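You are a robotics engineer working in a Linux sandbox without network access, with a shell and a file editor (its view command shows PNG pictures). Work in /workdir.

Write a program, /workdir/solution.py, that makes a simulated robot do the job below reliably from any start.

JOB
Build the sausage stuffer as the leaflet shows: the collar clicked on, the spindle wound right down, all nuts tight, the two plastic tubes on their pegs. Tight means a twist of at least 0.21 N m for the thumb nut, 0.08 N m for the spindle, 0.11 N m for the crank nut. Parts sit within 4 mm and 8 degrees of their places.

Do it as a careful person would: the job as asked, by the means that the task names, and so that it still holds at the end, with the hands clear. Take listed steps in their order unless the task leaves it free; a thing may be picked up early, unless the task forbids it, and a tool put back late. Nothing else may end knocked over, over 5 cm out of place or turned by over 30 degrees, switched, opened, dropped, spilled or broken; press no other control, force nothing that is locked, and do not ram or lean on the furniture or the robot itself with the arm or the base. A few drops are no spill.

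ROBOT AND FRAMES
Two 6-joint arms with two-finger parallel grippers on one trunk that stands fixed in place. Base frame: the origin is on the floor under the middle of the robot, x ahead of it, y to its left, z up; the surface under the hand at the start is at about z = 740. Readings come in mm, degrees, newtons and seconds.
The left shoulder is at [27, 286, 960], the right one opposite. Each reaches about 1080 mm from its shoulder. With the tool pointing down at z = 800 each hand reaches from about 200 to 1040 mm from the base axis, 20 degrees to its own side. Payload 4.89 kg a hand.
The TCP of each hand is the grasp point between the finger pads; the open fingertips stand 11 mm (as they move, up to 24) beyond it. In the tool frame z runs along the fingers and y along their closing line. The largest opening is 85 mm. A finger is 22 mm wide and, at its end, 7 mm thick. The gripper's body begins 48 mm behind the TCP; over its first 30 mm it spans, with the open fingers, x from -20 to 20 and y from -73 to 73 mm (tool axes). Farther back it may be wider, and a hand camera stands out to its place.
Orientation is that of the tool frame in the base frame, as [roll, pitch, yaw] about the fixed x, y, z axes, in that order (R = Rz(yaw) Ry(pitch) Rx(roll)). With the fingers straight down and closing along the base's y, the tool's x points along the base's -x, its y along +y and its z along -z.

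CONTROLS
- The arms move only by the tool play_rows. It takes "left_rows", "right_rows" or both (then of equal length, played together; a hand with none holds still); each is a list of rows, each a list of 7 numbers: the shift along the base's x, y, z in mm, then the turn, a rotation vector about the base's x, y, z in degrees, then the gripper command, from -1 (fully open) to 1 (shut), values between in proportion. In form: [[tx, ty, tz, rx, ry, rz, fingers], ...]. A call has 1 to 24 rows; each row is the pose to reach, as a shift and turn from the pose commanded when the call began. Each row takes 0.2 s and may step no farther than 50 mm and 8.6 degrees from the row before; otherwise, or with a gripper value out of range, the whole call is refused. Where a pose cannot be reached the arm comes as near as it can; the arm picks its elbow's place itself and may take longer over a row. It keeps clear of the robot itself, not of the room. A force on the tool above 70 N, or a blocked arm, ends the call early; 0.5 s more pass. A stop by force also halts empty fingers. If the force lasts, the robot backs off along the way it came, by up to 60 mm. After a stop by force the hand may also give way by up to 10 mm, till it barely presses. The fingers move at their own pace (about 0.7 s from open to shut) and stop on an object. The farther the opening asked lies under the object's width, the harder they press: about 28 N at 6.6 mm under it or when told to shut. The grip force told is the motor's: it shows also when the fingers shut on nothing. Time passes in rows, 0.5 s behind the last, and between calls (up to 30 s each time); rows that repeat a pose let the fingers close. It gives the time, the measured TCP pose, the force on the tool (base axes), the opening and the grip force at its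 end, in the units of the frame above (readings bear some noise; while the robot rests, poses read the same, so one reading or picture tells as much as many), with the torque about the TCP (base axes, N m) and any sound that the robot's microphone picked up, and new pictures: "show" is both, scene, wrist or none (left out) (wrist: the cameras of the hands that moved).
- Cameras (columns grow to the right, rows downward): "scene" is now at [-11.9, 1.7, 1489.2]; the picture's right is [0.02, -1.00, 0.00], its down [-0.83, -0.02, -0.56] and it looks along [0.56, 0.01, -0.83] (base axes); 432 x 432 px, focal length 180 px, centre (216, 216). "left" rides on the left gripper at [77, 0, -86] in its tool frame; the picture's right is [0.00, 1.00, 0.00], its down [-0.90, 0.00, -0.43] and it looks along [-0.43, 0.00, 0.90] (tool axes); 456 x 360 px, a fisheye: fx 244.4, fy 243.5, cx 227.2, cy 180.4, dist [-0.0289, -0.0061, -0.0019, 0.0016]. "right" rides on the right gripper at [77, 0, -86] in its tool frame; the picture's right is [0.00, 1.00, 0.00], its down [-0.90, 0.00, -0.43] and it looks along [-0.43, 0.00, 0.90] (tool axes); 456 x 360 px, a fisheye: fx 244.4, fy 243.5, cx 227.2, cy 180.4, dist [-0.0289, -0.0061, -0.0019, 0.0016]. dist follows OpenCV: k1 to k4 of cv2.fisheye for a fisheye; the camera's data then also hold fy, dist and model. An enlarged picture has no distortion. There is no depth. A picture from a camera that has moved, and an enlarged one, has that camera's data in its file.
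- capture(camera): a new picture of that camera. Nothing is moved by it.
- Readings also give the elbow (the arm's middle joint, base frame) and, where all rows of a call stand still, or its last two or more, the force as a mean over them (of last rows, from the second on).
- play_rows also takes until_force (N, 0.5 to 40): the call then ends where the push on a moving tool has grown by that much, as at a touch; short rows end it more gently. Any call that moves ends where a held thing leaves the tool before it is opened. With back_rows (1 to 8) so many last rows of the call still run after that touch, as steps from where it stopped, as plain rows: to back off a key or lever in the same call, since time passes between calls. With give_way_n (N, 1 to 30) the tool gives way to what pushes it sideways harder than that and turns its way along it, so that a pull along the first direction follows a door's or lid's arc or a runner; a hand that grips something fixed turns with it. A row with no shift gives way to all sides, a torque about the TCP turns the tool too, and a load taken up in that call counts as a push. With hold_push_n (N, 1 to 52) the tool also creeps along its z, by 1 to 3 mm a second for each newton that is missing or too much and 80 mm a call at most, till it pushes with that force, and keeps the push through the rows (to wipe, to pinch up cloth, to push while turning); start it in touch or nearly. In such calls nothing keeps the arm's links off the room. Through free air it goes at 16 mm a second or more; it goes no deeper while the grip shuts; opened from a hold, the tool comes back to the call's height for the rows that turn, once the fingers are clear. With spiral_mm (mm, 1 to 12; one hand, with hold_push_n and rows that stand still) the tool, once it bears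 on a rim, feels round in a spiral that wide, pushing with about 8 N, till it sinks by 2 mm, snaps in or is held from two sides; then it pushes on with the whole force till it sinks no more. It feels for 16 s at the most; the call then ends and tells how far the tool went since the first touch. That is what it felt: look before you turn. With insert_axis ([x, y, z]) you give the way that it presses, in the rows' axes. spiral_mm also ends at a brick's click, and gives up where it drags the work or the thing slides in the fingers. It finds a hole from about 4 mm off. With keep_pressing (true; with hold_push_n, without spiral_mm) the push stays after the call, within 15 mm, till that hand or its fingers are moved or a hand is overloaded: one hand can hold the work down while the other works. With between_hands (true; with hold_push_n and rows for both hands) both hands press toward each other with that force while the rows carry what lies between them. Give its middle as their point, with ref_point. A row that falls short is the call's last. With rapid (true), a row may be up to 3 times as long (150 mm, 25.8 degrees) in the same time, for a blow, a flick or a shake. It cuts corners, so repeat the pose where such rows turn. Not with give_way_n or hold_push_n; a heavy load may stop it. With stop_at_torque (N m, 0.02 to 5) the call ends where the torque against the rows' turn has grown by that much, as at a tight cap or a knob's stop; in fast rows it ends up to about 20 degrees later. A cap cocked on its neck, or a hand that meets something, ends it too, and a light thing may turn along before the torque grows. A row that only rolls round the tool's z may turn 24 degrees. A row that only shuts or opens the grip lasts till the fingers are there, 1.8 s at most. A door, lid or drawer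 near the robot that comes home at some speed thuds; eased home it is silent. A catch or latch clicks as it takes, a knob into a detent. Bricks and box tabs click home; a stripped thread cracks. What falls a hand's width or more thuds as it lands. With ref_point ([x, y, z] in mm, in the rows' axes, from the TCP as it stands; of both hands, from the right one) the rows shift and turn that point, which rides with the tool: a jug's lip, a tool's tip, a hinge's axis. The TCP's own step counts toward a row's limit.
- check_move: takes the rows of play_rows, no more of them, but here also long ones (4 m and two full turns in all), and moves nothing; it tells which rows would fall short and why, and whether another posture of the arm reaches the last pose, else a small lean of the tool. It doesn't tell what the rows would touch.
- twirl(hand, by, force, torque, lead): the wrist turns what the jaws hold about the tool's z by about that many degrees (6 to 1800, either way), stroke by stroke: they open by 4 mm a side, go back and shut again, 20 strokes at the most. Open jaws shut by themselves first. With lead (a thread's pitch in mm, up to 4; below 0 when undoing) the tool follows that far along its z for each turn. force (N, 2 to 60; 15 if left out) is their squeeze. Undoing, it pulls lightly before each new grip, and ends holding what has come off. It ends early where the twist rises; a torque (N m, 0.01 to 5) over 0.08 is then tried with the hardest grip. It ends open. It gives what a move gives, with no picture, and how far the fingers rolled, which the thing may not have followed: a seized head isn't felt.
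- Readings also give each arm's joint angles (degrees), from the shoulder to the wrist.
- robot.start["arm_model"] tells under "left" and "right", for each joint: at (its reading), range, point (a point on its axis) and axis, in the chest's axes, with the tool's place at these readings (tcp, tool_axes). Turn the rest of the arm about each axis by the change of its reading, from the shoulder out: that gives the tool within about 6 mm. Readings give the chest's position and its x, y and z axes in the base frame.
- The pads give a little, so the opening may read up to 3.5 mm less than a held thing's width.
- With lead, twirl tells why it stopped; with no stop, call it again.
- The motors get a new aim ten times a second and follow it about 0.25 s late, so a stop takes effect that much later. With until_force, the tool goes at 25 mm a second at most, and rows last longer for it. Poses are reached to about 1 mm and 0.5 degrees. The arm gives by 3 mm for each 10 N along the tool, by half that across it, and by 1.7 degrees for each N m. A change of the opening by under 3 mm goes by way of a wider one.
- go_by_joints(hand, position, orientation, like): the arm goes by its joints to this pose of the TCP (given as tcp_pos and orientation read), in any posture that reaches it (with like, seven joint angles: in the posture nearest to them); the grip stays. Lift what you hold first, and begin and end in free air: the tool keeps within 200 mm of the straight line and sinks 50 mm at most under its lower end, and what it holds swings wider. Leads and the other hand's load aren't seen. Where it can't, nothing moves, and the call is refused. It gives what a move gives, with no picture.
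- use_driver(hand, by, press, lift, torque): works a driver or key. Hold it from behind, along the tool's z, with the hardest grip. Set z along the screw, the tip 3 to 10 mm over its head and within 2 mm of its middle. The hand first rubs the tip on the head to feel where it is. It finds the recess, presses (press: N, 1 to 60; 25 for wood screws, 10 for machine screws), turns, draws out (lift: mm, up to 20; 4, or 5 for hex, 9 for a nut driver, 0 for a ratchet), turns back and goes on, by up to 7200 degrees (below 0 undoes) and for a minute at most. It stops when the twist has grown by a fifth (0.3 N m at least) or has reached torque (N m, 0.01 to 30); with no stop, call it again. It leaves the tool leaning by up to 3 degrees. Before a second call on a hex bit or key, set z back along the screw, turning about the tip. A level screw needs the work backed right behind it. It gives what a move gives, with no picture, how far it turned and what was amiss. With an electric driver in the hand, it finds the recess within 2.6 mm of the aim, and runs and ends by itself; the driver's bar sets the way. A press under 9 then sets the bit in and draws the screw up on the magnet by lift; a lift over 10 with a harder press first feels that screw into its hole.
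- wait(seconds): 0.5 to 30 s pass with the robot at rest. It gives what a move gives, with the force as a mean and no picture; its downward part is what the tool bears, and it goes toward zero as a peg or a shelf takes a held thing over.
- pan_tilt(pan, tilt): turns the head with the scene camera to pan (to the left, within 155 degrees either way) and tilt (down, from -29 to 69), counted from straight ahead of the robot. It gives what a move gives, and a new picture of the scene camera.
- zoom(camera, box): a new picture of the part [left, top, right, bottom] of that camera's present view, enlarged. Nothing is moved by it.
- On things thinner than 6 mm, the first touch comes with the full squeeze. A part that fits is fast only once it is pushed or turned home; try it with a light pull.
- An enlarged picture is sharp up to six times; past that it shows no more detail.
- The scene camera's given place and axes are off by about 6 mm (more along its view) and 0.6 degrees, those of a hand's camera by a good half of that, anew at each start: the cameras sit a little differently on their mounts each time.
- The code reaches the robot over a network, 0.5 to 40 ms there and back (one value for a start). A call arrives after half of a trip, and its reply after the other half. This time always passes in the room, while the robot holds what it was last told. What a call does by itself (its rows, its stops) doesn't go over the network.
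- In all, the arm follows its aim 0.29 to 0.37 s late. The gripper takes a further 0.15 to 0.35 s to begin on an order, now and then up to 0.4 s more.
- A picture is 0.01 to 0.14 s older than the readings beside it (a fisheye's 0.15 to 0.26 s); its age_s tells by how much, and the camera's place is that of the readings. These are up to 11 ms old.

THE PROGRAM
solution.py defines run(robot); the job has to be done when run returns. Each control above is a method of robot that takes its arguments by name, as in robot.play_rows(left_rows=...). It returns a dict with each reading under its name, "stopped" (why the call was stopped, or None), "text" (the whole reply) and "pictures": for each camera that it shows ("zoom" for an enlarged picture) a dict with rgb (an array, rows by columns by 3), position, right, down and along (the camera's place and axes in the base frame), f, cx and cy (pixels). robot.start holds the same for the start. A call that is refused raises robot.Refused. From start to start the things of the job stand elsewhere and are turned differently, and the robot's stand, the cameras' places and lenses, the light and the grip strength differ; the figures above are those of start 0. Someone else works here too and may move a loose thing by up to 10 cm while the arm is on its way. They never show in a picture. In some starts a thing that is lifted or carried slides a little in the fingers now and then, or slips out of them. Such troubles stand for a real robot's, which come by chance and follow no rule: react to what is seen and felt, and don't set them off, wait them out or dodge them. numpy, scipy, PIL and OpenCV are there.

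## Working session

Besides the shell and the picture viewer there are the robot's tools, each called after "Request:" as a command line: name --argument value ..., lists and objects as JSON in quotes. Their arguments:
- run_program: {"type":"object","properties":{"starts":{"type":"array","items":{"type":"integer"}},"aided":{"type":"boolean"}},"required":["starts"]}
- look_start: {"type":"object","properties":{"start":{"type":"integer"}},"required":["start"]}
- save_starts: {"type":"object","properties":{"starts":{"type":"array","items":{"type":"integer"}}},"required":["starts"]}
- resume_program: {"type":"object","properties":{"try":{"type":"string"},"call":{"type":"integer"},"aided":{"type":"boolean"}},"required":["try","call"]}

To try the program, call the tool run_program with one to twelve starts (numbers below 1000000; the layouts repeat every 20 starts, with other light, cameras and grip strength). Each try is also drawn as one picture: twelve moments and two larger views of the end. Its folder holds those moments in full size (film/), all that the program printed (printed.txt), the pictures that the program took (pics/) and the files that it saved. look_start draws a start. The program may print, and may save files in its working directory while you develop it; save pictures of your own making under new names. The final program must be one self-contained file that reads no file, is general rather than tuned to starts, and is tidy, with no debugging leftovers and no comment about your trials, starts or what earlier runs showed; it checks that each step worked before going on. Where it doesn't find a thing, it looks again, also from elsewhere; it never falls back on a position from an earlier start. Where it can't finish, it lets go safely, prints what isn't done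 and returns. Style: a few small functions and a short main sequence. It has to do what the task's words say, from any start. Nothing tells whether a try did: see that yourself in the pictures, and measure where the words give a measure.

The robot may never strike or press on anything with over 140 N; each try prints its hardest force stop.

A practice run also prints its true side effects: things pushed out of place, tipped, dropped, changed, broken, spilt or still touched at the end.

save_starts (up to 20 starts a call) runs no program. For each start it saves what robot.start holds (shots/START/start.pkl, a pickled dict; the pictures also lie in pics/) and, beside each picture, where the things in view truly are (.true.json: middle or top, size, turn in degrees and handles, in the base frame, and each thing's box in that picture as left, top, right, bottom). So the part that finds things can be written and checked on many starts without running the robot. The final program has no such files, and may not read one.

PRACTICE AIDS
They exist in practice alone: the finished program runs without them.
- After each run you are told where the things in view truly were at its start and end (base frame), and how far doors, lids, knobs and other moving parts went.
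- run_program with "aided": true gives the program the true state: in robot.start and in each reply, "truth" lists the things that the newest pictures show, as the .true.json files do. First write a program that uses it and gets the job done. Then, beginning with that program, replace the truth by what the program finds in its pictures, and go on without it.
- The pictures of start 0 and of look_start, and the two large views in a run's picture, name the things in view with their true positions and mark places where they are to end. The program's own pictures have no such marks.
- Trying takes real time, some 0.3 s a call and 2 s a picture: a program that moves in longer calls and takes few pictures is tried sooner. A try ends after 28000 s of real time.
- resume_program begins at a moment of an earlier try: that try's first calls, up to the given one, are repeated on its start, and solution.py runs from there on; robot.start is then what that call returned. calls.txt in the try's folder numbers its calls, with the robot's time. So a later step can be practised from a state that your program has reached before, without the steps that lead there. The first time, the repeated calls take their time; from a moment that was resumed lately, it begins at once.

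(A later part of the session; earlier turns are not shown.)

Request:
run_program --starts '[1,2,3,5,7,14,15,17]' --aided true

```text
start 1: the program ran to its end; ended at 1104 s after 649 calls; force stops 0; side effects: none; picture: runs/024_start1/film.png
truly, at the start (base frame, mm): stuffer base middle [664.0, -137.0, 825.0], turned -87.0 degrees; stuffer barrel middle [722.0, 66.0, 790.0], turned -87.0 degrees; steel tube middle [535.0, 26.0, 766.0], turned -87.0 degrees; locking fork middle [644.0, 52.0, 777.0], turned -87.0 degrees; piston middle [728.0, 216.0, 794.0], turned -87.0 degrees; piston seal middle [512.0, 227.0, 760.0], turned 85.0 degrees; seal plate middle [624.0, 211.0, 765.0], turned -87.0 degrees; stuffer bridge middle [685.0, -370.0, 765.0], turned -90.0 degrees; spacer middle [760.0, -300.0, 810.0], turned -90.0 degrees; washer middle [615.0, -300.0, 757.0], turned -90.0 degrees; white tube middle [761.0, -410.0, 790.0], turned 40.0 degrees; spacer middle [760.0, -355.0, 810.0], turned -90.0 degrees; washer middle [615.0, -355.0, 757.0], turned -90.0 degrees; black tube middle [729.0, -495.0, 790.0], turned -13.0 degrees; crank middle [837.0, -529.0, 763.0], turned 100.0 degrees; stem collar middle [476.0, 86.0, 755.0], turned -15.0 degrees
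truly, at the end (base frame, mm): stuffer base middle [664.0, -137.0, 825.0], turned -87.0 degrees; stuffer barrel middle [652.0, -138.0, 798.0], turned -85.0 degrees; steel tube middle [571.0, -145.0, 773.0], turned -86.0 degrees; locking fork middle [606.0, -141.0, 785.0], turned -87.0 degrees; piston middle [667.0, -138.0, 806.0], turned -158.0 degrees; seal plate middle [666.0, -139.0, 786.0], turned -132.0 degrees; stuffer bridge middle [685.0, -370.0, 765.0], turned -90.0 degrees; spacer middle [760.0, -300.0, 810.0], turned -90.0 degrees; washer middle [615.0, -300.0, 757.0], turned -90.0 degrees; white tube middle [761.0, -410.0, 790.0], turned 40.0 degrees; spacer middle [760.0, -355.0, 810.0], turned -90.0 degrees; washer middle [615.0, -355.0, 757.0], turned -90.0 degrees; black tube middle [729.0, -495.0, 790.0], turned -13.0 degrees; crank middle [837.0, -529.0, 763.0], turned 100.0 degrees; stem collar middle [667.0, -138.0, 802.0], turned -36.0 degrees; thumb nut middle [446.0, -305.0, 747.0], turned -164.0 degrees
Trouble with the collar: the left hand fell short of its aim.
Trouble with the collar: it is nowhere to be seen.
Trouble with the collar: it is nowhere to be seen.
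Trouble with the collar: it is nowhere to be seen.
Trouble with the collar: it is nowhere to be seen.
Trouble with the collar: it is nowhere to be seen.
Not done: collar, spacer, spacer, bridge, washer, washer, thumb nut, thumb nut, spindle, crank, crank nut, white tube, black tube
t 1104 cpu 158 rss 285

start 2: the program ran to its end; ended at 671 s after 490 calls; force stops 0; side effects: none; picture: runs/024_start2/film.png
truly, at the start (base frame, mm): stuffer base middle [501.0, -27.0, 825.0], turned -89.0 degrees; stuffer barrel middle [584.0, 170.0, 790.0], turned -90.0 degrees; steel tube middle [394.0, 140.0, 766.0], turned -90.0 degrees; locking fork middle [505.0, 160.0, 777.0], turned -90.0 degrees; piston middle [597.0, 320.0, 794.0], turned -90.0 degrees; piston seal middle [323.0, 316.0, 755.0], turned 103.0 degrees; seal plate middle [493.0, 320.0, 765.0], turned -90.0 degrees; stuffer bridge middle [535.0, -270.0, 765.0], turned -90.0 degrees; spacer middle [610.0, -200.0, 810.0], turned -90.0 degrees; washer middle [465.0, -200.0, 757.0], turned -90.0 degrees; white tube middle [582.0, -392.0, 790.0], turned 9.0 degrees; spacer middle [610.0, -255.0, 810.0], turned -90.0 degrees; washer middle [465.0, -255.0, 757.0], turned -90.0 degrees; black tube middle [644.0, -420.0, 790.0], turned -46.0 degrees; crank middle [547.0, -468.0, 765.0], turned -9.0 degrees; stem collar middle [483.0, 247.0, 755.0], turned -49.0 degrees
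truly, at the end (base frame, mm): stuffer base middle [501.0, -27.0, 825.0], turned -89.0 degrees; stuffer barrel middle [488.0, -27.0, 798.0], turned -88.0 degrees; steel tube middle [408.0, -29.0, 773.0], turned -88.0 degrees; locking fork middle [443.0, -27.0, 785.0], turned -88.0 degrees; piston middle [500.0, -26.0, 806.0], turned -177.0 degrees; piston seal middle [501.0, -26.0, 772.0], turned 71.0 degrees; seal plate middle [500.0, -27.0, 786.0], turned -159.0 degrees; stuffer bridge middle [535.0, -270.0, 765.0], turned -90.0 degrees; spacer middle [610.0, -200.0, 810.0], turned -90.0 degrees; washer middle [465.0, -200.0, 757.0], turned -90.0 degrees; white tube middle [582.0, -392.0, 790.0], turned 9.0 degrees; spacer middle [610.0, -255.0, 810.0], turned -90.0 degrees; washer middle [465.0, -255.0, 757.0], turned -90.0 degrees; black tube middle [644.0, -420.0, 790.0], turned -46.0 degrees; crank middle [547.0, -468.0, 765.0], turned -9.0 degrees; stem collar middle [500.0, -26.0, 802.0], turned -54.0 degrees
Trouble with the seal: it has been moved.
Trouble with the collar: the left hand fell short of its aim.
Trouble with the collar: the right hand finds no place to look from.
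Trouble with the collar: the right hand finds no place to look from.
Trouble with the collar: the right hand finds no place to look from.
Trouble with the collar: the right hand finds no place to look from.
Trouble with the collar: the right hand finds no place to look from.
Not done: collar, spacer, spacer, bridge, washer, washer, thumb nut, thumb nut, spindle, crank, crank nut, white tube, black tube
t 671 cpu 112 rss 284

start 3: the program ran to its end; ended at 568 s after 326 calls; force stops 0; side effects: none; picture: runs/024_start3/film.png
truly, at the start (base frame, mm): stuffer base middle [680.0, -180.0, 825.0], turned -90.0 degrees; stuffer barrel middle [716.0, 19.0, 790.0], turned -95.0 degrees; steel tube middle [524.0, 4.0, 766.0], turned -95.0 degrees; locking fork middle [636.0, 15.0, 777.0], turned -95.0 degrees; piston middle [741.0, 167.0, 794.0], turned -95.0 degrees; piston seal middle [511.0, -161.0, 744.0], turned -107.0 degrees; seal plate middle [637.0, 175.0, 765.0], turned -95.0 degrees; stuffer bridge middle [685.0, -420.0, 765.0], turned -90.0 degrees; spacer middle [760.0, -350.0, 810.0], turned -90.0 degrees; washer middle [615.0, -350.0, 757.0], turned -90.0 degrees; white tube middle [792.0, -490.0, 790.0], turned -94.0 degrees; spacer middle [760.0, -405.0, 810.0], turned -90.0 degrees; washer middle [615.0, -405.0, 757.0], turned -90.0 degrees; black tube middle [702.0, -672.0, 782.0], turned 54.0 degrees; crank middle [538.0, -356.0, 771.0], turned -84.0 degrees; stem collar middle [583.0, 61.0, 755.0], turned 88.0 degrees
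truly, at the end (base frame, mm): stuffer base middle [680.0, -180.0, 825.0], turned -90.0 degrees; stuffer barrel middle [666.0, -181.0, 798.0], turned -88.0 degrees; steel tube middle [586.0, -183.0, 773.0], turned -88.0 degrees; locking fork middle [622.0, -181.0, 785.0], turned -90.0 degrees; piston middle [678.0, -182.0, 806.0], turned -86.0 degrees; piston seal middle [679.0, -181.0, 772.0], turned -84.0 degrees; seal plate middle [678.0, -182.0, 786.0], turned -140.0 degrees; stuffer bridge middle [685.0, -420.0, 765.0], turned -90.0 degrees; spacer middle [760.0, -350.0, 810.0], turned -90.0 degrees; washer middle [615.0, -350.0, 757.0], turned -90.0 degrees; white tube middle [792.0, -490.0, 790.0], turned -94.0 degrees; spacer middle [760.0, -405.0, 810.0], turned -90.0 degrees; washer middle [615.0, -405.0, 757.0], turned -90.0 degrees; black tube middle [702.0, -672.0, 782.0], turned 54.0 degrees; crank middle [538.0, -356.0, 771.0], turned -84.0 degrees; stem collar middle [678.0, -182.0, 802.0], turned 85.0 degrees
t 568 cpu 78 rss 249

start 5: the program ran to its end; ended at 389 s after 241 calls; force stops 0; side effects: none; picture: runs/024_start5/film.png
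truly, at the start (base frame, mm): stuffer base middle [592.0, -26.0, 825.0], turned -90.0 degrees; stuffer barrel middle [686.0, 171.0, 790.0], turned -89.0 degrees; steel tube middle [497.0, 139.0, 766.0], turned -89.0 degrees; locking fork middle [608.0, 160.0, 777.0], turned -89.0 degrees; piston middle [698.0, 321.0, 794.0], turned -89.0 degrees; piston seal middle [441.0, 308.0, 758.0], turned 60.0 degrees; seal plate middle [566.0, 357.0, 764.0], turned -169.0 degrees; stuffer bridge middle [591.0, -298.0, 765.0], turned 45.0 degrees; spacer middle [710.0, -200.0, 810.0], turned -90.0 degrees; washer middle [565.0, -200.0, 757.0], turned -90.0 degrees; white tube middle [710.0, -340.0, 790.0], turned -90.0 degrees; spacer middle [710.0, -255.0, 810.0], turned -90.0 degrees; washer middle [565.0, -255.0, 757.0], turned -90.0 degrees; black tube middle [602.0, -507.0, 782.0], turned -1.0 degrees; crank middle [763.0, -435.0, 763.0], turned 88.0 degrees; stem collar middle [401.0, 209.0, 747.0], turned -162.0 degrees
truly, at the end (base frame, mm): stuffer base middle [592.0, -26.0, 825.0], turned -90.0 degrees; stuffer barrel middle [580.0, -25.0, 798.0], turned -92.0 degrees; steel tube middle [500.0, -24.0, 773.0], turned -90.0 degrees; locking fork middle [695.0, 156.0, 750.0], turned -90.0 degrees; piston middle [701.0, 315.0, 794.0], turned -90.0 degrees; piston seal middle [443.0, 307.0, 758.0], turned 59.0 degrees; seal plate middle [569.0, 355.0, 764.0], turned -170.0 degrees; stuffer bridge middle [591.0, -298.0, 765.0], turned 45.0 degrees; spacer middle [710.0, -200.0, 810.0], turned -90.0 degrees; washer middle [565.0, -200.0, 757.0], turned -90.0 degrees; white tube middle [710.0, -340.0, 790.0], turned -90.0 degrees; spacer middle [710.0, -255.0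, 810.0], turned -90.0 degrees; washer middle [565.0, -255.0, 757.0], turned -90.0 degrees; black tube middle [602.0, -507.0, 782.0], turned -1.0 degrees; crank middle [763.0, -435.0, 763.0], turned 88.0 degrees; stem collar middle [401.0, 209.0, 747.0], turned -162.0 degrees
Trouble with the fork: it has slipped out of the fingers.
Trouble with the fork: the fingers missed it.
Not done: fork, piston, seal, seal plate, collar, spacer, spacer, bridge, washer, washer, thumb nut, thumb nut, spindle, crank, crank nut, white tube, black tube
t 389 cpu 72 rss 257

start 7: the program ran to its end; ended at 1088 s after 626 calls; force stops 0; side effects: none; picture: runs/024_start7/film.png
truly, at the start (base frame, mm): stuffer base middle [580.0, 20.0, 825.0], turned -90.0 degrees; stuffer barrel middle [634.0, 220.0, 790.0], turned -90.0 degrees; steel tube middle [444.0, 190.0, 766.0], turned -90.0 degrees; locking fork middle [555.0, 210.0, 777.0], turned -90.0 degrees; piston middle [647.0, 370.0, 794.0], turned -90.0 degrees; piston seal middle [397.0, 429.0, 753.0], turned -137.0 degrees; seal plate middle [543.0, 370.0, 765.0], turned -90.0 degrees; stuffer bridge middle [655.0, -416.0, 749.0], turned -179.0 degrees; spacer middle [660.0, -150.0, 810.0], turned -90.0 degrees; washer middle [515.0, -150.0, 757.0], turned -90.0 degrees; white tube middle [602.0, -288.0, 790.0], turned 139.0 degrees; spacer middle [660.0, -205.0, 810.0], turned -90.0 degrees; washer middle [515.0, -205.0, 757.0], turned -90.0 degrees; black tube middle [690.0, -350.0, 790.0], turned 73.0 degrees; crank middle [754.0, -305.0, 763.0], turned 83.0 degrees; stem collar middle [364.0, 291.0, 751.0], turned -129.0 degrees
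truly, at the end (base frame, mm): stuffer base middle [580.0, 20.0, 825.0], turned -90.0 degrees; stuffer barrel middle [567.0, 20.0, 798.0], turned -92.0 degrees; steel tube middle [487.0, 22.0, 773.0], turned -85.0 degrees; locking fork middle [522.0, 21.0, 785.0], turned -90.0 degrees; piston middle [580.0, 20.0, 806.0], turned -176.0 degrees; piston seal middle [580.0, 20.0, 772.0], turned 77.0 degrees; seal plate middle [580.0, 20.0, 786.0], turned -125.0 degrees; stuffer bridge middle [655.0, -416.0, 749.0], turned -179.0 degrees; spacer middle [660.0, -150.0, 810.0], turned -90.0 degrees; washer middle [515.0, -150.0, 757.0], turned -90.0 degrees; white tube middle [602.0, -288.0, 790.0], turned 139.0 degrees; spacer middle [660.0, -205.0, 810.0], turned -90.0 degrees; washer middle [515.0, -205.0, 757.0], turned -90.0 degrees; black tube middle [690.0, -350.0, 790.0], turned 73.0 degrees; crank middle [754.0, -305.0, 763.0], turned 83.0 degrees; stem collar middle [580.0, 20.0, 802.0], turned -152.0 degrees
Trouble with the steel tube: it has slipped out of the fingers.
Trouble with the seal: the fingers missed it.
Trouble with the collar: the left hand fell short of its aim.
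Trouble with the collar: it is nowhere to be seen.
Trouble with the collar: it is nowhere to be seen.
Trouble with the collar: it is nowhere to be seen.
Trouble with the collar: it is nowhere to be seen.
Not done: collar, spacer, spacer, bridge, washer, washer, thumb nut, thumb nut, spindle, crank, crank nut, white tube, black tube
t 1088 cpu 175 rss 291

start 14: the program ran to its end; ended at 1053 s after 633 calls; force stops 0; side effects: none; picture: runs/024_start14/film.png
truly, at the start (base frame, mm): stuffer base middle [566.0, -163.0, 825.0], turned -92.0 degrees; stuffer barrel middle [634.0, 20.0, 790.0], turned -90.0 degrees; steel tube middle [444.0, -10.0, 766.0], turned -90.0 degrees; locking fork middle [555.0, 10.0, 777.0], turned -90.0 degrees; piston middle [647.0, 170.0, 794.0], turned -90.0 degrees; piston seal middle [373.0, 228.0, 753.0], turned -50.0 degrees; seal plate middle [502.0, 200.0, 765.0], turned -10.0 degrees; stuffer bridge middle [564.0, -378.0, 765.0], turned 120.0 degrees; spacer middle [660.0, -350.0, 810.0], turned -90.0 degrees; washer middle [515.0, -350.0, 757.0], turned -90.0 degrees; white tube middle [670.0, -527.0, 790.0], turned -104.0 degrees; spacer middle [660.0, -405.0, 810.0], turned -90.0 degrees; washer middle [515.0, -405.0, 757.0], turned -90.0 degrees; black tube middle [703.0, -613.0, 782.0], turned 76.0 degrees; crank middle [517.0, -592.0, 759.0], turned 10.0 degrees; stem collar middle [523.0, 58.0, 755.0], turned 28.0 degrees
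truly, at the end (base frame, mm): stuffer base middle [566.0, -163.0, 825.0], turned -92.0 degrees; stuffer barrel middle [554.0, -163.0, 798.0], turned -91.0 degrees; steel tube middle [473.0, -160.0, 773.0], turned -92.0 degrees; locking fork middle [508.0, -162.0, 785.0], turned -92.0 degrees; piston middle [568.0, -163.0, 806.0], turned -174.0 degrees; piston seal middle [567.0, -162.0, 772.0], turned -122.0 degrees; seal plate middle [567.0, -163.0, 786.0], turned -76.0 degrees; stuffer bridge middle [564.0, -378.0, 765.0], turned 120.0 degrees; spacer middle [660.0, -350.0, 810.0], turned -90.0 degrees; washer middle [515.0, -350.0, 757.0], turned -90.0 degrees; white tube middle [670.0, -527.0, 790.0], turned -104.0 degrees; spacer middle [660.0, -405.0, 810.0], turned -90.0 degrees; washer middle [515.0, -405.0, 757.0], turned -90.0 degrees; black tube middle [703.0, -613.0, 782.0], turned 76.0 degrees; crank middle [517.0, -592.0, 759.0], turned 10.0 degrees; stem collar middle [568.0, -163.0, 802.0], turned -13.0 degrees
Trouble with the piston: it has slipped out of the fingers.
Trouble with the collar: the left hand fell short of its aim.
Trouble with the collar: it is nowhere to be seen.
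Trouble with the collar: it is nowhere to be seen.
Trouble with the collar: it is nowhere to be seen.
Trouble with the collar: it is nowhere to be seen.
Trouble with the collar: it is nowhere to be seen.
Not done: collar, spacer, spacer, bridge, washer, washer, thumb nut, thumb nut, spindle, crank, crank nut, white tube, black tube
t 1053 cpu 165 rss 286

start 15: the program ran to its end; ended at 1121 s after 648 calls; force stops 0; side effects: none; picture: runs/024_start15/film.png
truly, at the start (base frame, mm): stuffer base middle [568.0, -139.0, 825.0], turned -91.0 degrees; stuffer barrel middle [634.0, 70.0, 790.0], turned -90.0 degrees; steel tube middle [444.0, 40.0, 766.0], turned -90.0 degrees; locking fork middle [555.0, 60.0, 777.0], turned -90.0 degrees; piston middle [647.0, 220.0, 794.0], turned -90.0 degrees; piston seal middle [379.0, 202.0, 754.0], turned -120.0 degrees; seal plate middle [463.0, 317.0, 753.0], turned 96.0 degrees; stuffer bridge middle [516.0, -584.0, 749.0], turned 7.0 degrees; spacer middle [660.0, -300.0, 810.0], turned -90.0 degrees; washer middle [515.0, -300.0, 757.0], turned -90.0 degrees; white tube middle [668.0, -413.0, 790.0], turned -155.0 degrees; spacer middle [660.0, -355.0, 810.0], turned -90.0 degrees; washer middle [515.0, -355.0, 757.0], turned -90.0 degrees; black tube middle [660.0, -510.0, 790.0], turned -90.0 degrees; crank middle [392.0, -309.0, 771.0], turned 179.0 degrees; stem collar middle [426.0, 91.0, 755.0], turned 116.0 degrees
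truly, at the end (base frame, mm): stuffer base middle [568.0, -139.0, 825.0], turned -91.0 degrees; stuffer barrel middle [556.0, -140.0, 798.0], turned -91.0 degrees; steel tube middle [476.0, -138.0, 773.0], turned -91.0 degrees; locking fork middle [511.0, -138.0, 785.0], turned -91.0 degrees; piston middle [570.0, -140.0, 806.0], turned 163.0 degrees; piston seal middle [569.0, -139.0, 772.0], turned -130.0 degrees; seal plate middle [570.0, -141.0, 786.0], turned 100.0 degrees; stuffer bridge middle [516.0, -584.0, 749.0], turned 7.0 degrees; spacer middle [660.0, -300.0, 810.0], turned -90.0 degrees; washer middle [515.0, -300.0, 757.0], turned -90.0 degrees; white tube middle [668.0, -413.0, 790.0], turned -155.0 degrees; spacer middle [660.0, -355.0, 810.0], turned -90.0 degrees; washer middle [515.0, -355.0, 757.0], turned -90.0 degrees; black tube middle [660.0, -510.0, 790.0], turned -90.0 degrees; crank middle [392.0, -309.0, 771.0], turned 179.0 degrees; stem collar middle [570.0, -140.0, 802.0], turned 98.0 degrees
Trouble with the fork: it has slipped out of the fingers.
Trouble with the fork: the left hand was stopped: stopped in row 1 (left hand): the held thing left the tool; the commanded pose is now the measured one.
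Trouble with the seal plate: it has slipped out of the fingers.
Trouble with the collar: the left hand fell short of its aim.
Trouble with the collar: it is nowhere to be seen.
Trouble with the collar: it is nowhere to be seen.
Trouble with the collar: it is nowhere to be seen.
Trouble with the collar: it is nowhere to be seen.
Trouble with the collar: it is nowhere to be seen.
Not done: collar, spacer, spacer, bridge, washer, washer, thumb nut, thumb nut, spindle, crank, crank nut, white tube, black tube
t 1121 cpu 184 rss 288

start 17: the program ran to its end; ended at 791 s after 499 calls; force stops 0; side effects: none; picture: runs/024_start17/film.png
truly, at the start (base frame, mm): stuffer base middle [522.0, 31.0, 825.0], turned -88.0 degrees; stuffer barrel middle [584.0, 220.0, 790.0], turned -90.0 degrees; steel tube middle [394.0, 190.0, 766.0], turned -90.0 degrees; locking fork middle [505.0, 210.0, 777.0], turned -90.0 degrees; piston middle [597.0, 370.0, 794.0], turned -90.0 degrees; piston seal middle [323.0, 382.0, 754.0], turned 31.0 degrees; seal plate middle [493.0, 370.0, 765.0], turned -90.0 degrees; stuffer bridge middle [535.0, -196.0, 765.0], turned 97.0 degrees; spacer middle [610.0, -150.0, 810.0], turned -90.0 degrees; washer middle [465.0, -150.0, 757.0], turned -90.0 degrees; white tube middle [635.0, -327.0, 790.0], turned -46.0 degrees; spacer middle [610.0, -205.0, 810.0], turned -90.0 degrees; washer middle [465.0, -205.0, 757.0], turned -90.0 degrees; black tube middle [489.0, -478.0, 782.0], turned -36.0 degrees; crank middle [344.0, -341.0, 771.0], turned -86.0 degrees; stem collar middle [364.0, 287.0, 755.0], turned 63.0 degrees
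truly, at the end (base frame, mm): stuffer base middle [522.0, 31.0, 825.0], turned -88.0 degrees; stuffer barrel middle [509.0, 31.0, 798.0], turned -88.0 degrees; steel tube middle [429.0, 28.0, 773.0], turned -88.0 degrees; locking fork middle [464.0, 30.0, 785.0], turned -89.0 degrees; piston middle [521.0, 32.0, 806.0], turned -173.0 degrees; piston seal middle [521.0, 32.0, 772.0], turned -7.0 degrees; seal plate middle [520.0, 31.0, 786.0], turned -126.0 degrees; stuffer bridge middle [535.0, -196.0, 765.0], turned 97.0 degrees; spacer middle [610.0, -150.0, 810.0], turned -90.0 degrees; washer middle [465.0, -150.0, 757.0], turned -90.0 degrees; white tube middle [635.0, -327.0, 790.0], turned -46.0 degrees; spacer middle [610.0, -205.0, 810.0], turned -90.0 degrees; washer middle [465.0, -205.0, 757.0], turned -90.0 degrees; black tube middle [489.0, -478.0, 782.0], turned -36.0 degrees; crank middle [344.0, -341.0, 771.0], turned -86.0 degrees; stem collar middle [521.0, 32.0, 802.0], turned 13.0 degrees
Trouble with the collar: the left hand fell short of its aim.
Trouble with the collar: it is nowhere to be seen.
Trouble with the collar: it is nowhere to be seen.
Trouble with the collar: the left hand finds no place to look from.
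Trouble with the collar: the left hand finds no place to look from.
Trouble with the collar: the left hand finds no place to look from.
Not done: collar, spacer, spacer, bridge, washer, washer, thumb nut, thumb nut, spindle, crank, crank nut, white tube, black tube
t 791 cpu 118 rss 283
```

```bash
cd /workdir; grep -E "EXP|heard" runs/024_start*/log.txt | cut -c1-260 | head -120; cat dev/x2.py
```

```text
runs/024_start1/log.txt: 296  517.3 EXP start [ 666.4 -137.   831.2] 26.8 [('piston', None), ('piston seal', None), ('seal plate', None), ('stem collar', None)]
runs/024_start1/log.txt: 296  517.3 EXP [{'name': 'stem collar', 'centre': [666.0, -137.0, 807.0], 'size': [27.0, 26.0, 14.0], 'yaw': -37.0, 'tilt': 2, 'foot_top_z': [799.0, 814.0]}]
runs/024_start1/log.txt: 297  519.6     8r [ 0.  0. -7.  0.  0.  0.] l {'until_force': 4} -> [ 665.9 -137.1  827.3] F [ 0.3  0.2 -0.2] w 26.8 27.0 STOP stopped in row 8 (left hand): the force on the tool changed by as much as was asked; the commanded pose now 
runs/024_start1/log.txt: 298  519.6 EXP touch [ 665.9 -137.1  827.3] 26.8 [('piston', None), ('piston seal', None), ('seal plate', None), ('stem collar', None)]
runs/024_start1/log.txt: 302  525.9 EXP pull after touch [ 665.9 -137.1  834.6] 26.8 [('piston', None), ('piston seal', None), ('seal plate', None), ('stem collar', None)]
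runs/024_start1/log.txt: 305  530.6 EXP 15N [ 666.4 -137.2  827. ] 26.8 [('piston', None), ('piston seal', None), ('seal plate', None), ('stem collar', None)]
runs/024_start1/log.txt: 309  536.9 EXP pull after 15 [ 665.9 -137.4  827.1] 26.8 [('piston', None), ('piston seal', None), ('seal plate', None), ('stem collar', None)]
runs/024_start1/log.txt: 315  545.3 EXP 25N [ 667.  -139.1  820. ] 26.6 [('piston', None), ('piston seal', None), ('seal plate', None), ('stem collar', None)]
runs/024_start14/log.txt: 284  472.8     2r [0. 0. 0. 0. 0. 0.] l {'hold_push_n': 9, 'insert_axis': [-0.0, -0.0, -1.0], 'spiral_mm': 4} -> [ 567.5 -163.   825.3] F [ 0.6  0.4 -0.4] w 26.8 28.9 STOP stopped in row 2 (left hand): it sank and bears again, or is h
runs/024_start14/log.txt: 285  472.8 EXP start [ 567.5 -163.   825.3] 26.8 [('piston', None), ('piston seal', None), ('seal plate', None), ('stem collar', None)]
runs/024_start14/log.txt: 285  472.8 EXP [{'name': 'stem collar', 'centre': [567.0, -162.0, 802.0], 'size': [27.0, 26.0, 14.0], 'yaw': -13.0, 'tilt': 0, 'foot_top_z': [795.0, 809.0]}]
runs/024_start14/log.txt: 287  474.3 EXP touch [ 567.6 -163.   825.3] 26.8 [('piston', None), ('piston seal', None), ('seal plate', None), ('stem collar', None)]
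runs/024_start14/log.txt: 291  480.6 EXP pull after touch [ 567.8 -162.6  832.3] 26.8 [('piston', None), ('piston seal', None), ('seal plate', None), ('stem collar', None)]
runs/024_start14/log.txt: 294  485.3 EXP 15N [ 568.3 -163.3  825.2] 26.8 [('piston', None), ('piston seal', None), ('seal plate', None), ('stem collar', None)]
runs/024_start14/log.txt: 298  491.6 EXP pull after 15 [ 567.2 -163.   825.4] 26.8 [('piston', None), ('piston seal', None), ('seal plate', None), ('stem collar', None)]
runs/024_start14/log.txt: 304  500.2 EXP 25N [ 568.3 -164.   819.9] 27.0 [('piston', None), ('piston seal', None), ('seal plate', None), ('stem collar', None)]
runs/024_start15/log.txt: 244  440.4     22r [ 105.7 -460.4   95.5    6.    -1.2   -9.3] l  -> [540.9 231.1 995.7] F [-0.6  0.1  0. ] w 21.6 0.0 STOP stopped in row 10 (left hand): the held thing left the tool; the commanded pose is now the measured one heard:
runs/024_start15/log.txt: 304  540.8     2r [0. 0. 0. 0. 0. 0.] l {'hold_push_n': 9, 'insert_axis': [-0.0, -0.0, -1.0], 'spiral_mm': 4} -> [ 569.9 -140.7  824.1] F [-0.4  0.5  0.4] w 26.9 34.5 STOP stopped in row 2 (left hand): it sank and bears again, or is h
runs/024_start15/log.txt: 305  540.8 EXP start [ 569.9 -140.7  824.1] 26.9 [('piston', None), ('piston seal', None), ('seal plate', None), ('stem collar', None)]
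runs/024_start15/log.txt: 305  540.8 EXP [{'name': 'stem collar', 'centre': [570.0, -141.0, 802.0], 'size': [27.0, 26.0, 14.0], 'yaw': 98.0, 'tilt': 0, 'foot_top_z': [795.0, 810.0]}]
runs/024_start15/log.txt: 307  542.2 EXP touch [ 570.1 -140.8  824.1] 26.9 [('piston', None), ('piston seal', None), ('seal plate', None), ('stem collar', None)]
runs/024_start15/log.txt: 311  548.5 EXP pull after touch [ 570.3 -140.8  831.1] 26.9 [('piston', None), ('piston seal', None), ('seal plate', None), ('stem collar', None)]
runs/024_start15/log.txt: 314  553.5 EXP 15N [ 570.5 -141.   823.9] 26.9 [('piston', None), ('piston seal', None), ('seal plate', None), ('stem collar', None)]
runs/024_start17/log.txt: 311  521.5 EXP start [521.5  31.2 829.5] 25.7 [('piston', None), ('piston seal', None), ('seal plate', None), ('stem collar', None)]
runs/024_start17/log.txt: 311  521.5 EXP [{'name': 'stem collar', 'centre': [521.0, 32.0, 807.0], 'size': [27.0, 26.0, 14.0], 'yaw': 13.0, 'tilt': 1, 'foot_top_z': [800.0, 814.0]}]
runs/024_start17/log.txt: 312  523.8     8r [ 0.  0. -7.  0.  0.  0.] l {'until_force': 4} -> [521.9  31.2 824.8] F [ 0.3  0.1 -0.2] w 25.7 25.8 STOP stopped in row 8 (left hand): the force on the tool changed by as much as was asked; the commanded pose now li
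runs/024_start17/log.txt: 313  523.8 EXP touch [521.9  31.2 824.8] 25.7 [('piston', None), ('piston seal', None), ('seal plate', None), ('stem collar', None)]
runs/024_start17/log.txt: 317  530.2 EXP pull after touch [521.5  31.3 832.3] 25.7 [('piston', None), ('piston seal', None), ('seal plate', None), ('stem collar', None)]
runs/024_start17/log.txt: 320  535.0 EXP 15N [522.   31.4 824.8] 25.7 [('piston', None), ('piston seal', None), ('seal plate', None), ('stem collar', None)]
runs/024_start2/log.txt: 306  520.1     2r [0. 0. 0. 0. 0. 0.] l {'hold_push_n': 9, 'insert_axis': [-0.0, -0.0, -1.0], 'spiral_mm': 4} -> [499.8 -26.5 825.9] F [1.  0.2 1.6] w 26.7 31.3 STOP stopped in row 2 (left hand): it sank and bears again, or is held fro
runs/024_start2/log.txt: 307  520.1 EXP start [499.8 -26.5 825.9] 26.7 [('piston', None), ('piston seal', None), ('seal plate', None), ('stem collar', None)]
runs/024_start2/log.txt: 307  520.1 EXP [{'name': 'stem collar', 'centre': [500.0, -27.0, 802.0], 'size': [27.0, 26.0, 14.0], 'yaw': -55.0, 'tilt': 0, 'foot_top_z': [795.0, 809.0]}]
runs/024_start2/log.txt: 309  521.5 EXP touch [499.8 -26.5 825.9] 26.7 [('piston', None), ('piston seal', None), ('seal plate', None), ('stem collar', None)]
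runs/024_start2/log.txt: 313  527.8 EXP pull after touch [499.9 -25.8 833.3] 26.7 [('piston', None), ('piston seal', None), ('seal plate', None), ('stem collar', None)]
runs/024_start2/log.txt: 316  532.6 EXP 15N [500.3 -26.5 825.9] 26.7 [('piston', None), ('piston seal', None), ('seal plate', None), ('stem collar', None)]
runs/024_start2/log.txt: 320  539.0 EXP pull after 15 [500.  -26.5 827.3] 26.7 [('piston', None), ('piston seal', None), ('seal plate', None), ('stem collar', None)]
runs/024_start2/log.txt: 326  547.9 EXP 25N [501.3 -28.  820. ] 26.7 [('piston', None), ('piston seal', None), ('seal plate', None), ('stem collar', None)]
runs/024_start3/log.txt: 269  480.3 EXP start [ 678.3 -182.1  829.3] 25.7 [('piston', None), ('piston seal', None), ('seal plate', None), ('stem collar', None)]
runs/024_start3/log.txt: 269  480.3 EXP [{'name': 'stem collar', 'centre': [679.0, -182.0, 807.0], 'size': [27.0, 26.0, 14.0], 'yaw': 84.0, 'tilt': 2, 'foot_top_z': [800.0, 815.0]}]
runs/024_start3/log.txt: 271  482.0 EXP dropped [ 678.3 -182.1  829.2] 33.9 [('piston', None), ('piston seal', None), ('seal plate', None), ('stem collar', None)]
runs/024_start3/log.txt: 277  491.6 EXP pull after drop [ 678.6 -181.9  835.3] 25.5 [('piston', None), ('piston seal', None), ('seal plate', None), ('stem collar', None)]
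runs/024_start3/log.txt: 279  495.4     8r [ 0.  0. -7.  0.  0.  0.] l {'until_force': 4} -> [ 679.  -182.2  826.2] F [-0.2  1.4  1.5] w 25.5 33.1 STOP stopped in row 6 (left hand): the force on the tool changed by as much as was asked; the commanded pose now 
runs/024_start3/log.txt: 280  495.4 EXP touch [ 679.  -182.2  826.2] 25.5 [('piston', None), ('piston seal', None), ('seal plate', None), ('stem collar', None)]
runs/024_start3/log.txt: 284  501.7 EXP pull after touch [ 678.3 -182.8  832.2] 25.5 [('piston', None), ('piston seal', None), ('seal plate', None), ('stem collar', None)]
runs/024_start3/log.txt: 287  506.4 EXP 15N [ 678.4 -182.2  826.1] 25.5 [('piston', None), ('piston seal', None), ('seal plate', None), ('stem collar', None)]
runs/024_start3/log.txt: 291  512.7 EXP pull after 15 [ 678.1 -181.8  826.2] 25.5 [('piston', None), ('piston seal', None), ('seal plate', None), ('stem collar', None)]
runs/024_start3/log.txt: 297  521.5 EXP 25N [ 677.6 -181.3  829.1] 25.7 [('piston', None), ('piston seal', None), ('seal plate', None), ('stem collar', None)]
runs/024_start3/log.txt: 301  527.8 EXP pull after 25 [ 677.9 -181.4  829.2] 25.7 [('piston', None), ('piston seal', None), ('seal plate', None), ('stem collar', None)]
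runs/024_start3/log.txt: 309  540.8 EXP 52N [ 678.5 -180.9  832.9] 20.9 [('piston', None), ('piston seal', None), ('seal plate', None), ('stem collar', None)]
runs/024_start3/log.txt: 317  553.8 EXP pull after 52 [ 677.2 -181.1  828.3] 25.6 [('piston', None), ('piston seal', None), ('seal plate', None), ('stem collar', None)]
runs/024_start7/log.txt: 333  565.3 EXP start [579.8  20.4 829.8] 25.8 [('piston', None), ('piston seal', None), ('seal plate', None), ('stem collar', None)]
runs/024_start7/log.txt: 333  565.3 EXP [{'name': 'stem collar', 'centre': [580.0, 20.0, 808.0], 'size': [27.0, 26.0, 14.0], 'yaw': -149.0, 'tilt': 1, 'foot_top_z': [800.0, 815.0]}]
runs/024_start7/log.txt: 335  566.9 EXP dropped [580.1  20.3 830. ] 33.9 [('piston', None), ('piston seal', None), ('seal plate', None), ('stem collar', None)]
runs/024_start7/log.txt: 341  576.8 EXP pull after drop [580.   19.7 836.2] 25.5 [('piston', None), ('piston seal', None), ('seal plate', None), ('stem collar', None)]
runs/024_start7/log.txt: 343  580.5     8r [ 0.  0. -7.  0.  0.  0.] l {'until_force': 4} -> [580.1  20.1 827.4] F [ 0.8 -0.1  0.5] w 25.5 42.6 STOP stopped in row 5 (left hand): the force on the tool changed by as much as was asked; the commanded pose now lie
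runs/024_start7/log.txt: 344  580.5 EXP touch [580.1  20.1 827.4] 25.5 [('piston', None), ('piston seal', None), ('seal plate', None), ('stem collar', None)]
runs/024_start7/log.txt: 348  586.9 EXP pull after touch [579.9  20.7 834.3] 25.5 [('piston', None), ('piston seal', None), ('seal plate', None), ('stem collar', None)]
runs/024_start7/log.txt: 351  591.8 EXP 15N [580.4  20.5 827.2] 25.5 [('piston', None), ('piston seal', None), ('seal plate', None), ('stem collar', None)]
runs/024_start7/log.txt: 355  598.2 EXP pull after 15 [579.7  20.9 828.3] 25.5 [('piston', None), ('piston seal', None), ('seal plate', None), ('stem collar', None)]
runs/024_start7/log.txt: 361  607.2 EXP 25N [580.5  20.3 830.1] 25.4 [('piston', None), ('piston seal', None), ('seal plate', None), ('stem collar', None)]
_put0=put
def put(bench,h,places):
    part=h.load
    if part.model is not COLLAR: return _put0(bench,h,places)
    place=hover(bench,h,places); feed(h,place)
    if not place.final: let_go(h,place); withdraw(h); return
    robot=bench.robot
    def tell(tag):
        r=robot.capture(camera='left')
        log('EXP',tag,h.pose[:3,3],h.opening,[(t['name'],t.get('middle')) for t in r['truth'] if any(k in t['name'] for k in('collar','piston','plate'))])
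        return r
    r=tell('start'); log('EXP',[t for t in r['truth'] if 'collar' in t['name']]); h.load=None
    def pull(tag):
        robot.wait(seconds=2); h.slide(8*UP,3); robot.wait(seconds=2); tell(tag); h.slide(-9*UP,1.5,until_force=4)
    if int(bench.base.pose[0,3]//25)%2:
        h.fingers(34); tell('dropped'); h.slide(-2*UP,1,until_force=4); h.fingers(17.6); pull('pull after drop')
    h.slide(-7*UP,1,until_force=4); tell('touch'); pull('pull after touch')
    h.press(-UP,15,10); tell('15N'); pull('pull after 15')
    h.fingers(34); h.slide(3*UP,3); h.fingers(17.6); h.press(-UP,25,10); tell('25N'); pull('pull after 25')
    h.fingers(34); z=h.pose[2,3]; withdraw(h,14); h.fingers(19); h.slide(-14*UP,3,until_force=4)
    h.press(-UP,30,10); h.press(-UP,52,15); tell('52N'); h.slide(3*UP,3); h.fingers(34); h.slide((z+1-h.pose[2,3])*UP,2,until_force=4); h.fingers(17.6); pull('pull after 52')
    h.fingers(34); withdraw(h,60); part.fast=True; part.pose=place.pose
```

```bash
cd /workdir; wc -l src/*; cat src/i_work.py
```

```text
  228 src/a_geometry.py
   62 src/b_parts.py
  149 src/c_vision.py
  176 src/d_finding.py
  259 src/e_robot.py
  135 src/f_things.py
  182 src/g_bench.py
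  141 src/h_choosing.py
  277 src/i_work.py
 1609 total


# ---------------------------------------------------------------- taking and putting

TOUCH = 4.0
ATTEMPTS = 8
HELD = np.array([2, 0.5, 0.8, 0.7, 3, 2])
IN_BARREL = (PISTON, SEAL, PLATE, COLLAR)
SQUARE = Model(SPINDLE.solids[1])


class Crowded(Trouble):
    """Other things leave no room for the fingers."""


def entered(part, pose, places):
    """The place, if any, on whose way in the part already is."""
    for place in sorted(places, key=lambda place: angle(place.pose[:3, 0], pose[:3, 0])):
        aside, tilt = place.misfit(pose)
        if place.final and aside < 6 and tilt < 15 and -5 < place.height(pose) < place.entry - 2:
            return place
    return None


def locate(bench, part):
    """Measures the part from near by, and searches for it if it is not where it was. Returns the views."""
    seat, last_seen = seats(bench, part)[0], part.last_seen if part.pose is None else part.pose
    likely = [] if part.pose is None else [[part.pose]]
    if seat.misfit(last_seen)[0] < 30 and seat.height(last_seen) > -5:
        twin = min(seats(bench, part), key=lambda place: angle(place.pose[:3, 0], last_seen[:3, 0]))
        likely = [[twin.above(height) for height in np.unique([0, 4, 8, seat.drop])]]
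    part.last_seen = last_seen
    for guesses in itertools.chain(likely, bench.search(part, last_seen)):
        part.pose, middle = guesses[0], apply(guesses[0], part.model.middle)
        sunk = part.model in IN_BARREL and seat.misfit(part.pose)[0] < 30
        hand = bench.use(bench.side_of(middle, part.side))
        hand.asked = max(hand.asked, 40)
        views = bench.look_around(hand, middle, part.model.radius + 18, *((18, (-60, 60)) if sunk else (32,)))
        if bench.measure(hand, part, views, guesses):
            return views
    part.pose = None
    raise Trouble("it is nowhere to be seen")


def approach(bench, part, places):
    """Brings a hand to just short of the best grip on the part. Returns the hand, the grip and the tool's goal."""
    side, whole, part.pose = bench.side_of(part.pose[:3, 3], part.side), bench.terrain(), squared(part)
    for hand in map(bench.use, (side, -side)):
        for (tool, grip), _ in approaches(hand, bench.terrain(part), part, places):
            skin = gripper(round(grip.opening)).skin
            back = next((back for back in range(35, 200, 10) if whole.room(apply(tool @ shift(z=-back), skin), 5) > 8), 35)
            hand.asked = grip.opening
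            if route := hand.route(tool @ shift(z=-back), whole, tool, shift(z=40) @ tool):
                hand.follow(route)
                part.pose = tool @ inv(grip.pose)
                return hand, grip, back
    raise Crowded("there is no room to grip it")


def take(bench, part, views, places):
    """Grips the part so that it can be brought to one of the places. Returns the hand that holds it."""
    hand, grip, back = approach(bench, part, places)
    view = hand.view(apply(part.pose, part.model.middle), part.model.radius + 15)
    if fit(part.model, part.pose, [view], bench.shapes(part), HELD / 10, (1,))[1] < SEEN:
        raise Trouble("it has been moved")
    part.pose, _ = fit(part.model, part.pose, [*views, view], bench.shapes(part), reaches=(1.5, 0.8, 0.4))
    goal, grip.cost = part.pose @ grip.pose, grip.cost + 2
    before = goal @ shift(z=-back)
    way = [*between(hand.pose, before), *between(before, goal, 5), *between(goal, goal @ shift(z=grip.grope), 1)]
    if not hand.play(way, until_force=TOUCH) and norm(step_to(hand.pose, goal)[:3]) > 3.5:
        raise Trouble("the fingers met something on the way to it")
    hand.fingers(grip.holding)
    if abs(hand.opening - grip.width) > min(4.5, 0.6 * grip.width):
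        raise Trouble("the fingers missed it")
    offset = step_to(hand.pose, goal)[:3] @ hand.pose[:3, :3]
    part.in_hand, part.pose, grip.cost = shift(offset[0], 0, offset[2]) @ inv(grip.pose), None, grip.cost - 2
    hand.load, hand.grip, hand.held = part, grip, hand.opening
    return hand


def held_pose(hand):
    return hand.pose @ hand.load.in_hand


def check_load(bench, hand):
    """Measures how the part sits in the fingers."""
    part, pose = hand.load, held_pose(hand)
    view = hand.view(apply(pose, part.model.middle), part.model.radius + 12)
    view.screens.pop()
    options = dict(slack=HELD, axes=hand.pose[:3, :3], reaches=(2, 1, 0.6, 0.3))
    fits = [fit(part.model, pose, [view], bench.shapes(), **options)]
    if fits[0][1] < 0.45:
        for x, z, lean in itertools.product((-4, 0, 4), (-2, 3, 8), (-10, 0, 10)):
            slid = hand.pose @ shift(x, 0, z) @ turn("y", lean) @ part.in_hand
            fits.append(fit(part.model, slid, [view], bench.shapes(), **options))
    pose, support = max(fits, key=lambda found: found[1] + 0.08 * (found is fits[0]))
    if support > SEEN:
        part.in_hand = inv(hand.pose) @ pose


def check_host(bench, hand):
    """Measures where the thing stands that is to guide the part in the hand."""
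    host = hand.load.host
    view = hand.view(apply(host.pose, host.model.middle), host.model.radius + 10)
    if len(visible_contour(host.model, host.pose, view, bench.shapes(host))[0]) < 30:
        return
    pose, support = fit(host.model, host.pose, [view], bench.shapes(host), ON_TABLE * (1, 1, 1, 1, 1, 0.01))
    if support < 0.6 * SEEN or norm((pose - host.pose)[:3, 3]) > 4:
        bench.follow_base(hand)
        raise Trouble("the base has been moved")
    if host.model is PISTON:
        host.pose = pose


def hover(bench, hand, places):
    """Lifts the part and brings it to just short of the best of the places, which it returns."""
    part, terrain = hand.load, bench.terrain()
    if terrain.room(hand.skin(hand.pose), 5) < 15:
        hand.follow(between(hand.pose, shift(z=30) @ hand.pose, 10))
    for (tool, place), _ in destinations(hand, terrain, hand.grip, part.in_hand, with_slack(part, places)):
        if route := hand.route(place.above(place.entry + 18) @ inv(part.in_hand), terrain, tool):
            break
    else:
        raise Trouble("there is no room to put it down")
    hand.follow(route)
    if place.final:
        check_host(bench, hand)
        place.pose = min((seat.pose for seat in seats(bench, part)), key=lambda pose: norm(step_to(pose, place.pose)))
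    check_load(bench, hand)
    hand.settle(place.above(place.entry + 5) @ inv(part.in_hand), part.in_hand[:3, 3], place.out)
    return place


def feed(hand, place):
    """Feeds the part in, slowly at both ends of the way, and feels for the way where it bears on a rim."""
    def left(mark):
        return place.height(held_pose(hand)) - mark

    end = place.drop if place.drop else -2.5
    for mark, pace in ((place.entry - 4, 1.5), (place.drop + 5, 5), (end, 1.5)):
        for _ in range(3):
            if left(max(mark, end)) < 1 or hand.slide(-left(max(mark, end)) * place.out, pace, until_force=TOUCH):
                break
            if left(place.drop) < 3.5 or not place.final:
                return
            hand.press(-place.out, 9, 2, spiral_mm=4)
        else:
            hand.slide(-left(place.entry + 10) * place.out, 10)
            raise Trouble("it does not go in")


def let_go(hand, place):
    part = hand.load
    part.pose, hand.load = place.pose, None
    hand.fingers(hand.grip.parting)


def withdraw(hand, way=35):
    hand.slide(-way * hand.pose[:3, 2], 12)


def click(hand):
    """Pushes the collar down with the fingertips, one on each side of the stem. Tells whether it clicked."""
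    withdraw(hand, 14)
    hand.fingers(19)
    hand.slide(-12 * UP, 3, until_force=TOUCH)
    for force in (15, 30, 45):
        hand.press(-UP, force, 12)
        if "click" in hand.report:
            return True
    return False


def screw(hand, place):
    """Starts the thread and winds the part down until it is tight."""
    part = hand.load
    hand.roll(-165, hold_push_n=3)
    hand.roll(160, hold_push_n=3, stop_at_torque=0.05)
    height = place.height(held_pose(hand))
    let_go(hand, place)
    for _ in range(8):
        upright = turn("z", heading(hand.pose[:, 0]) + 180) @ DOWN
        hand.settle(shift(*apply(place.above(height), hand.grip.pose[:3, 3])) @ upright)
        rolled, tight = hand.twirl(by=360 if part.pitch > 4 else 900, force=15, lead=min(part.pitch, 4),
                                   torque=part.torque)
        height = max(height - part.pitch * rolled / 360, 0)
        if tight:
            return True
    return False


def put(bench, hand, places):
    """Brings the part in the hand to one of the places and makes it fast there."""
    part = hand.load
    place = entered(part, held_pose(hand), places) or hover(bench, hand, places)
    feed(hand, place)
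    if place.final and not place.drop:
        hand.press(-place.out, 10)
    if place.final and part.pitch:
        part.fast = screw(hand, place)
    else:
        let_go(hand, place)
        part.fast = place.final and (part.model is not COLLAR or click(hand))
    withdraw(hand)


def is_seated(bench, part, views):
    seat = seats(bench, part)[0]
    aside, tilt = seat.misfit(part.pose)
    if part.model is SPINDLE:
        part.pose = best_turn(SQUARE, part.pose, views, bench.shapes(), range(0, 90, 2))
    return aside < 3.5 and tilt < 6 + part.sag and abs(seat.height(part.pose) - 1) < 3


def recover(bench):
    """Frees the empty hands after a step has gone wrong."""
    for hand in bench.hands.values():
        if not hand.load and bench.terrain().room(hand.skin(hand.pose), 8) < 20:
            hand.fingers(hand.opening + 7)
            withdraw(hand)


def set_aside(bench, part):
    views, places = locate(bench, part), sidings(bench, part)
    put(bench, take(bench, part, views, places), places)


def install(bench, part):
    """Takes a part to its place, by way of a better spot if need be. Tells whether it sits there."""
    crowded = False
    for _ in range(ATTEMPTS):
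        try:
            if not bench.holder():
                for other in neighbours(bench, part)[:1] if crowded else in_the_way(bench, part):
                    crowded = False
                    set_aside(bench, other)
                views = locate(bench, part)
                part.placed = is_seated(bench, part, views) and part.fast
                if part.placed:
                    return True
                take(bench, part, views, seats(bench, part) + sidings(bench, part))
            load = bench.holder().load
            put(bench, bench.holder(), (seats(bench, part) if load is part else []) + sidings(bench, load))
        except Trouble as trouble:
            print(f"Trouble with the {part.name}: {trouble}.")
            crowded = isinstance(trouble, Crowded)
            recover(bench)
    return False


def prepare(bench):
    for hand in bench.hands.values():
        bench.park(hand)
    bench.overlook()
    for side in SIDES:
        bench.calibrate(bench.use(side))
        bench.survey(bench.use(side))
    bench.unseen.pose = None


def finish(bench):
    """Puts down what is still held and takes the hands clear."""
    if hand := bench.holder():
        put(bench, hand, sidings(bench, hand.load))
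    for hand in bench.hands.values():
        bench.park(hand)


def run(robot):
    bench = Bench(robot)
    prepare(bench)
    for part in bench.parts:
        if not install(bench, part):
            break
    finish(bench)
    if missing := [part.name for part in bench.parts if not part.placed]:
        print("Not done:", ", ".join(missing))
```

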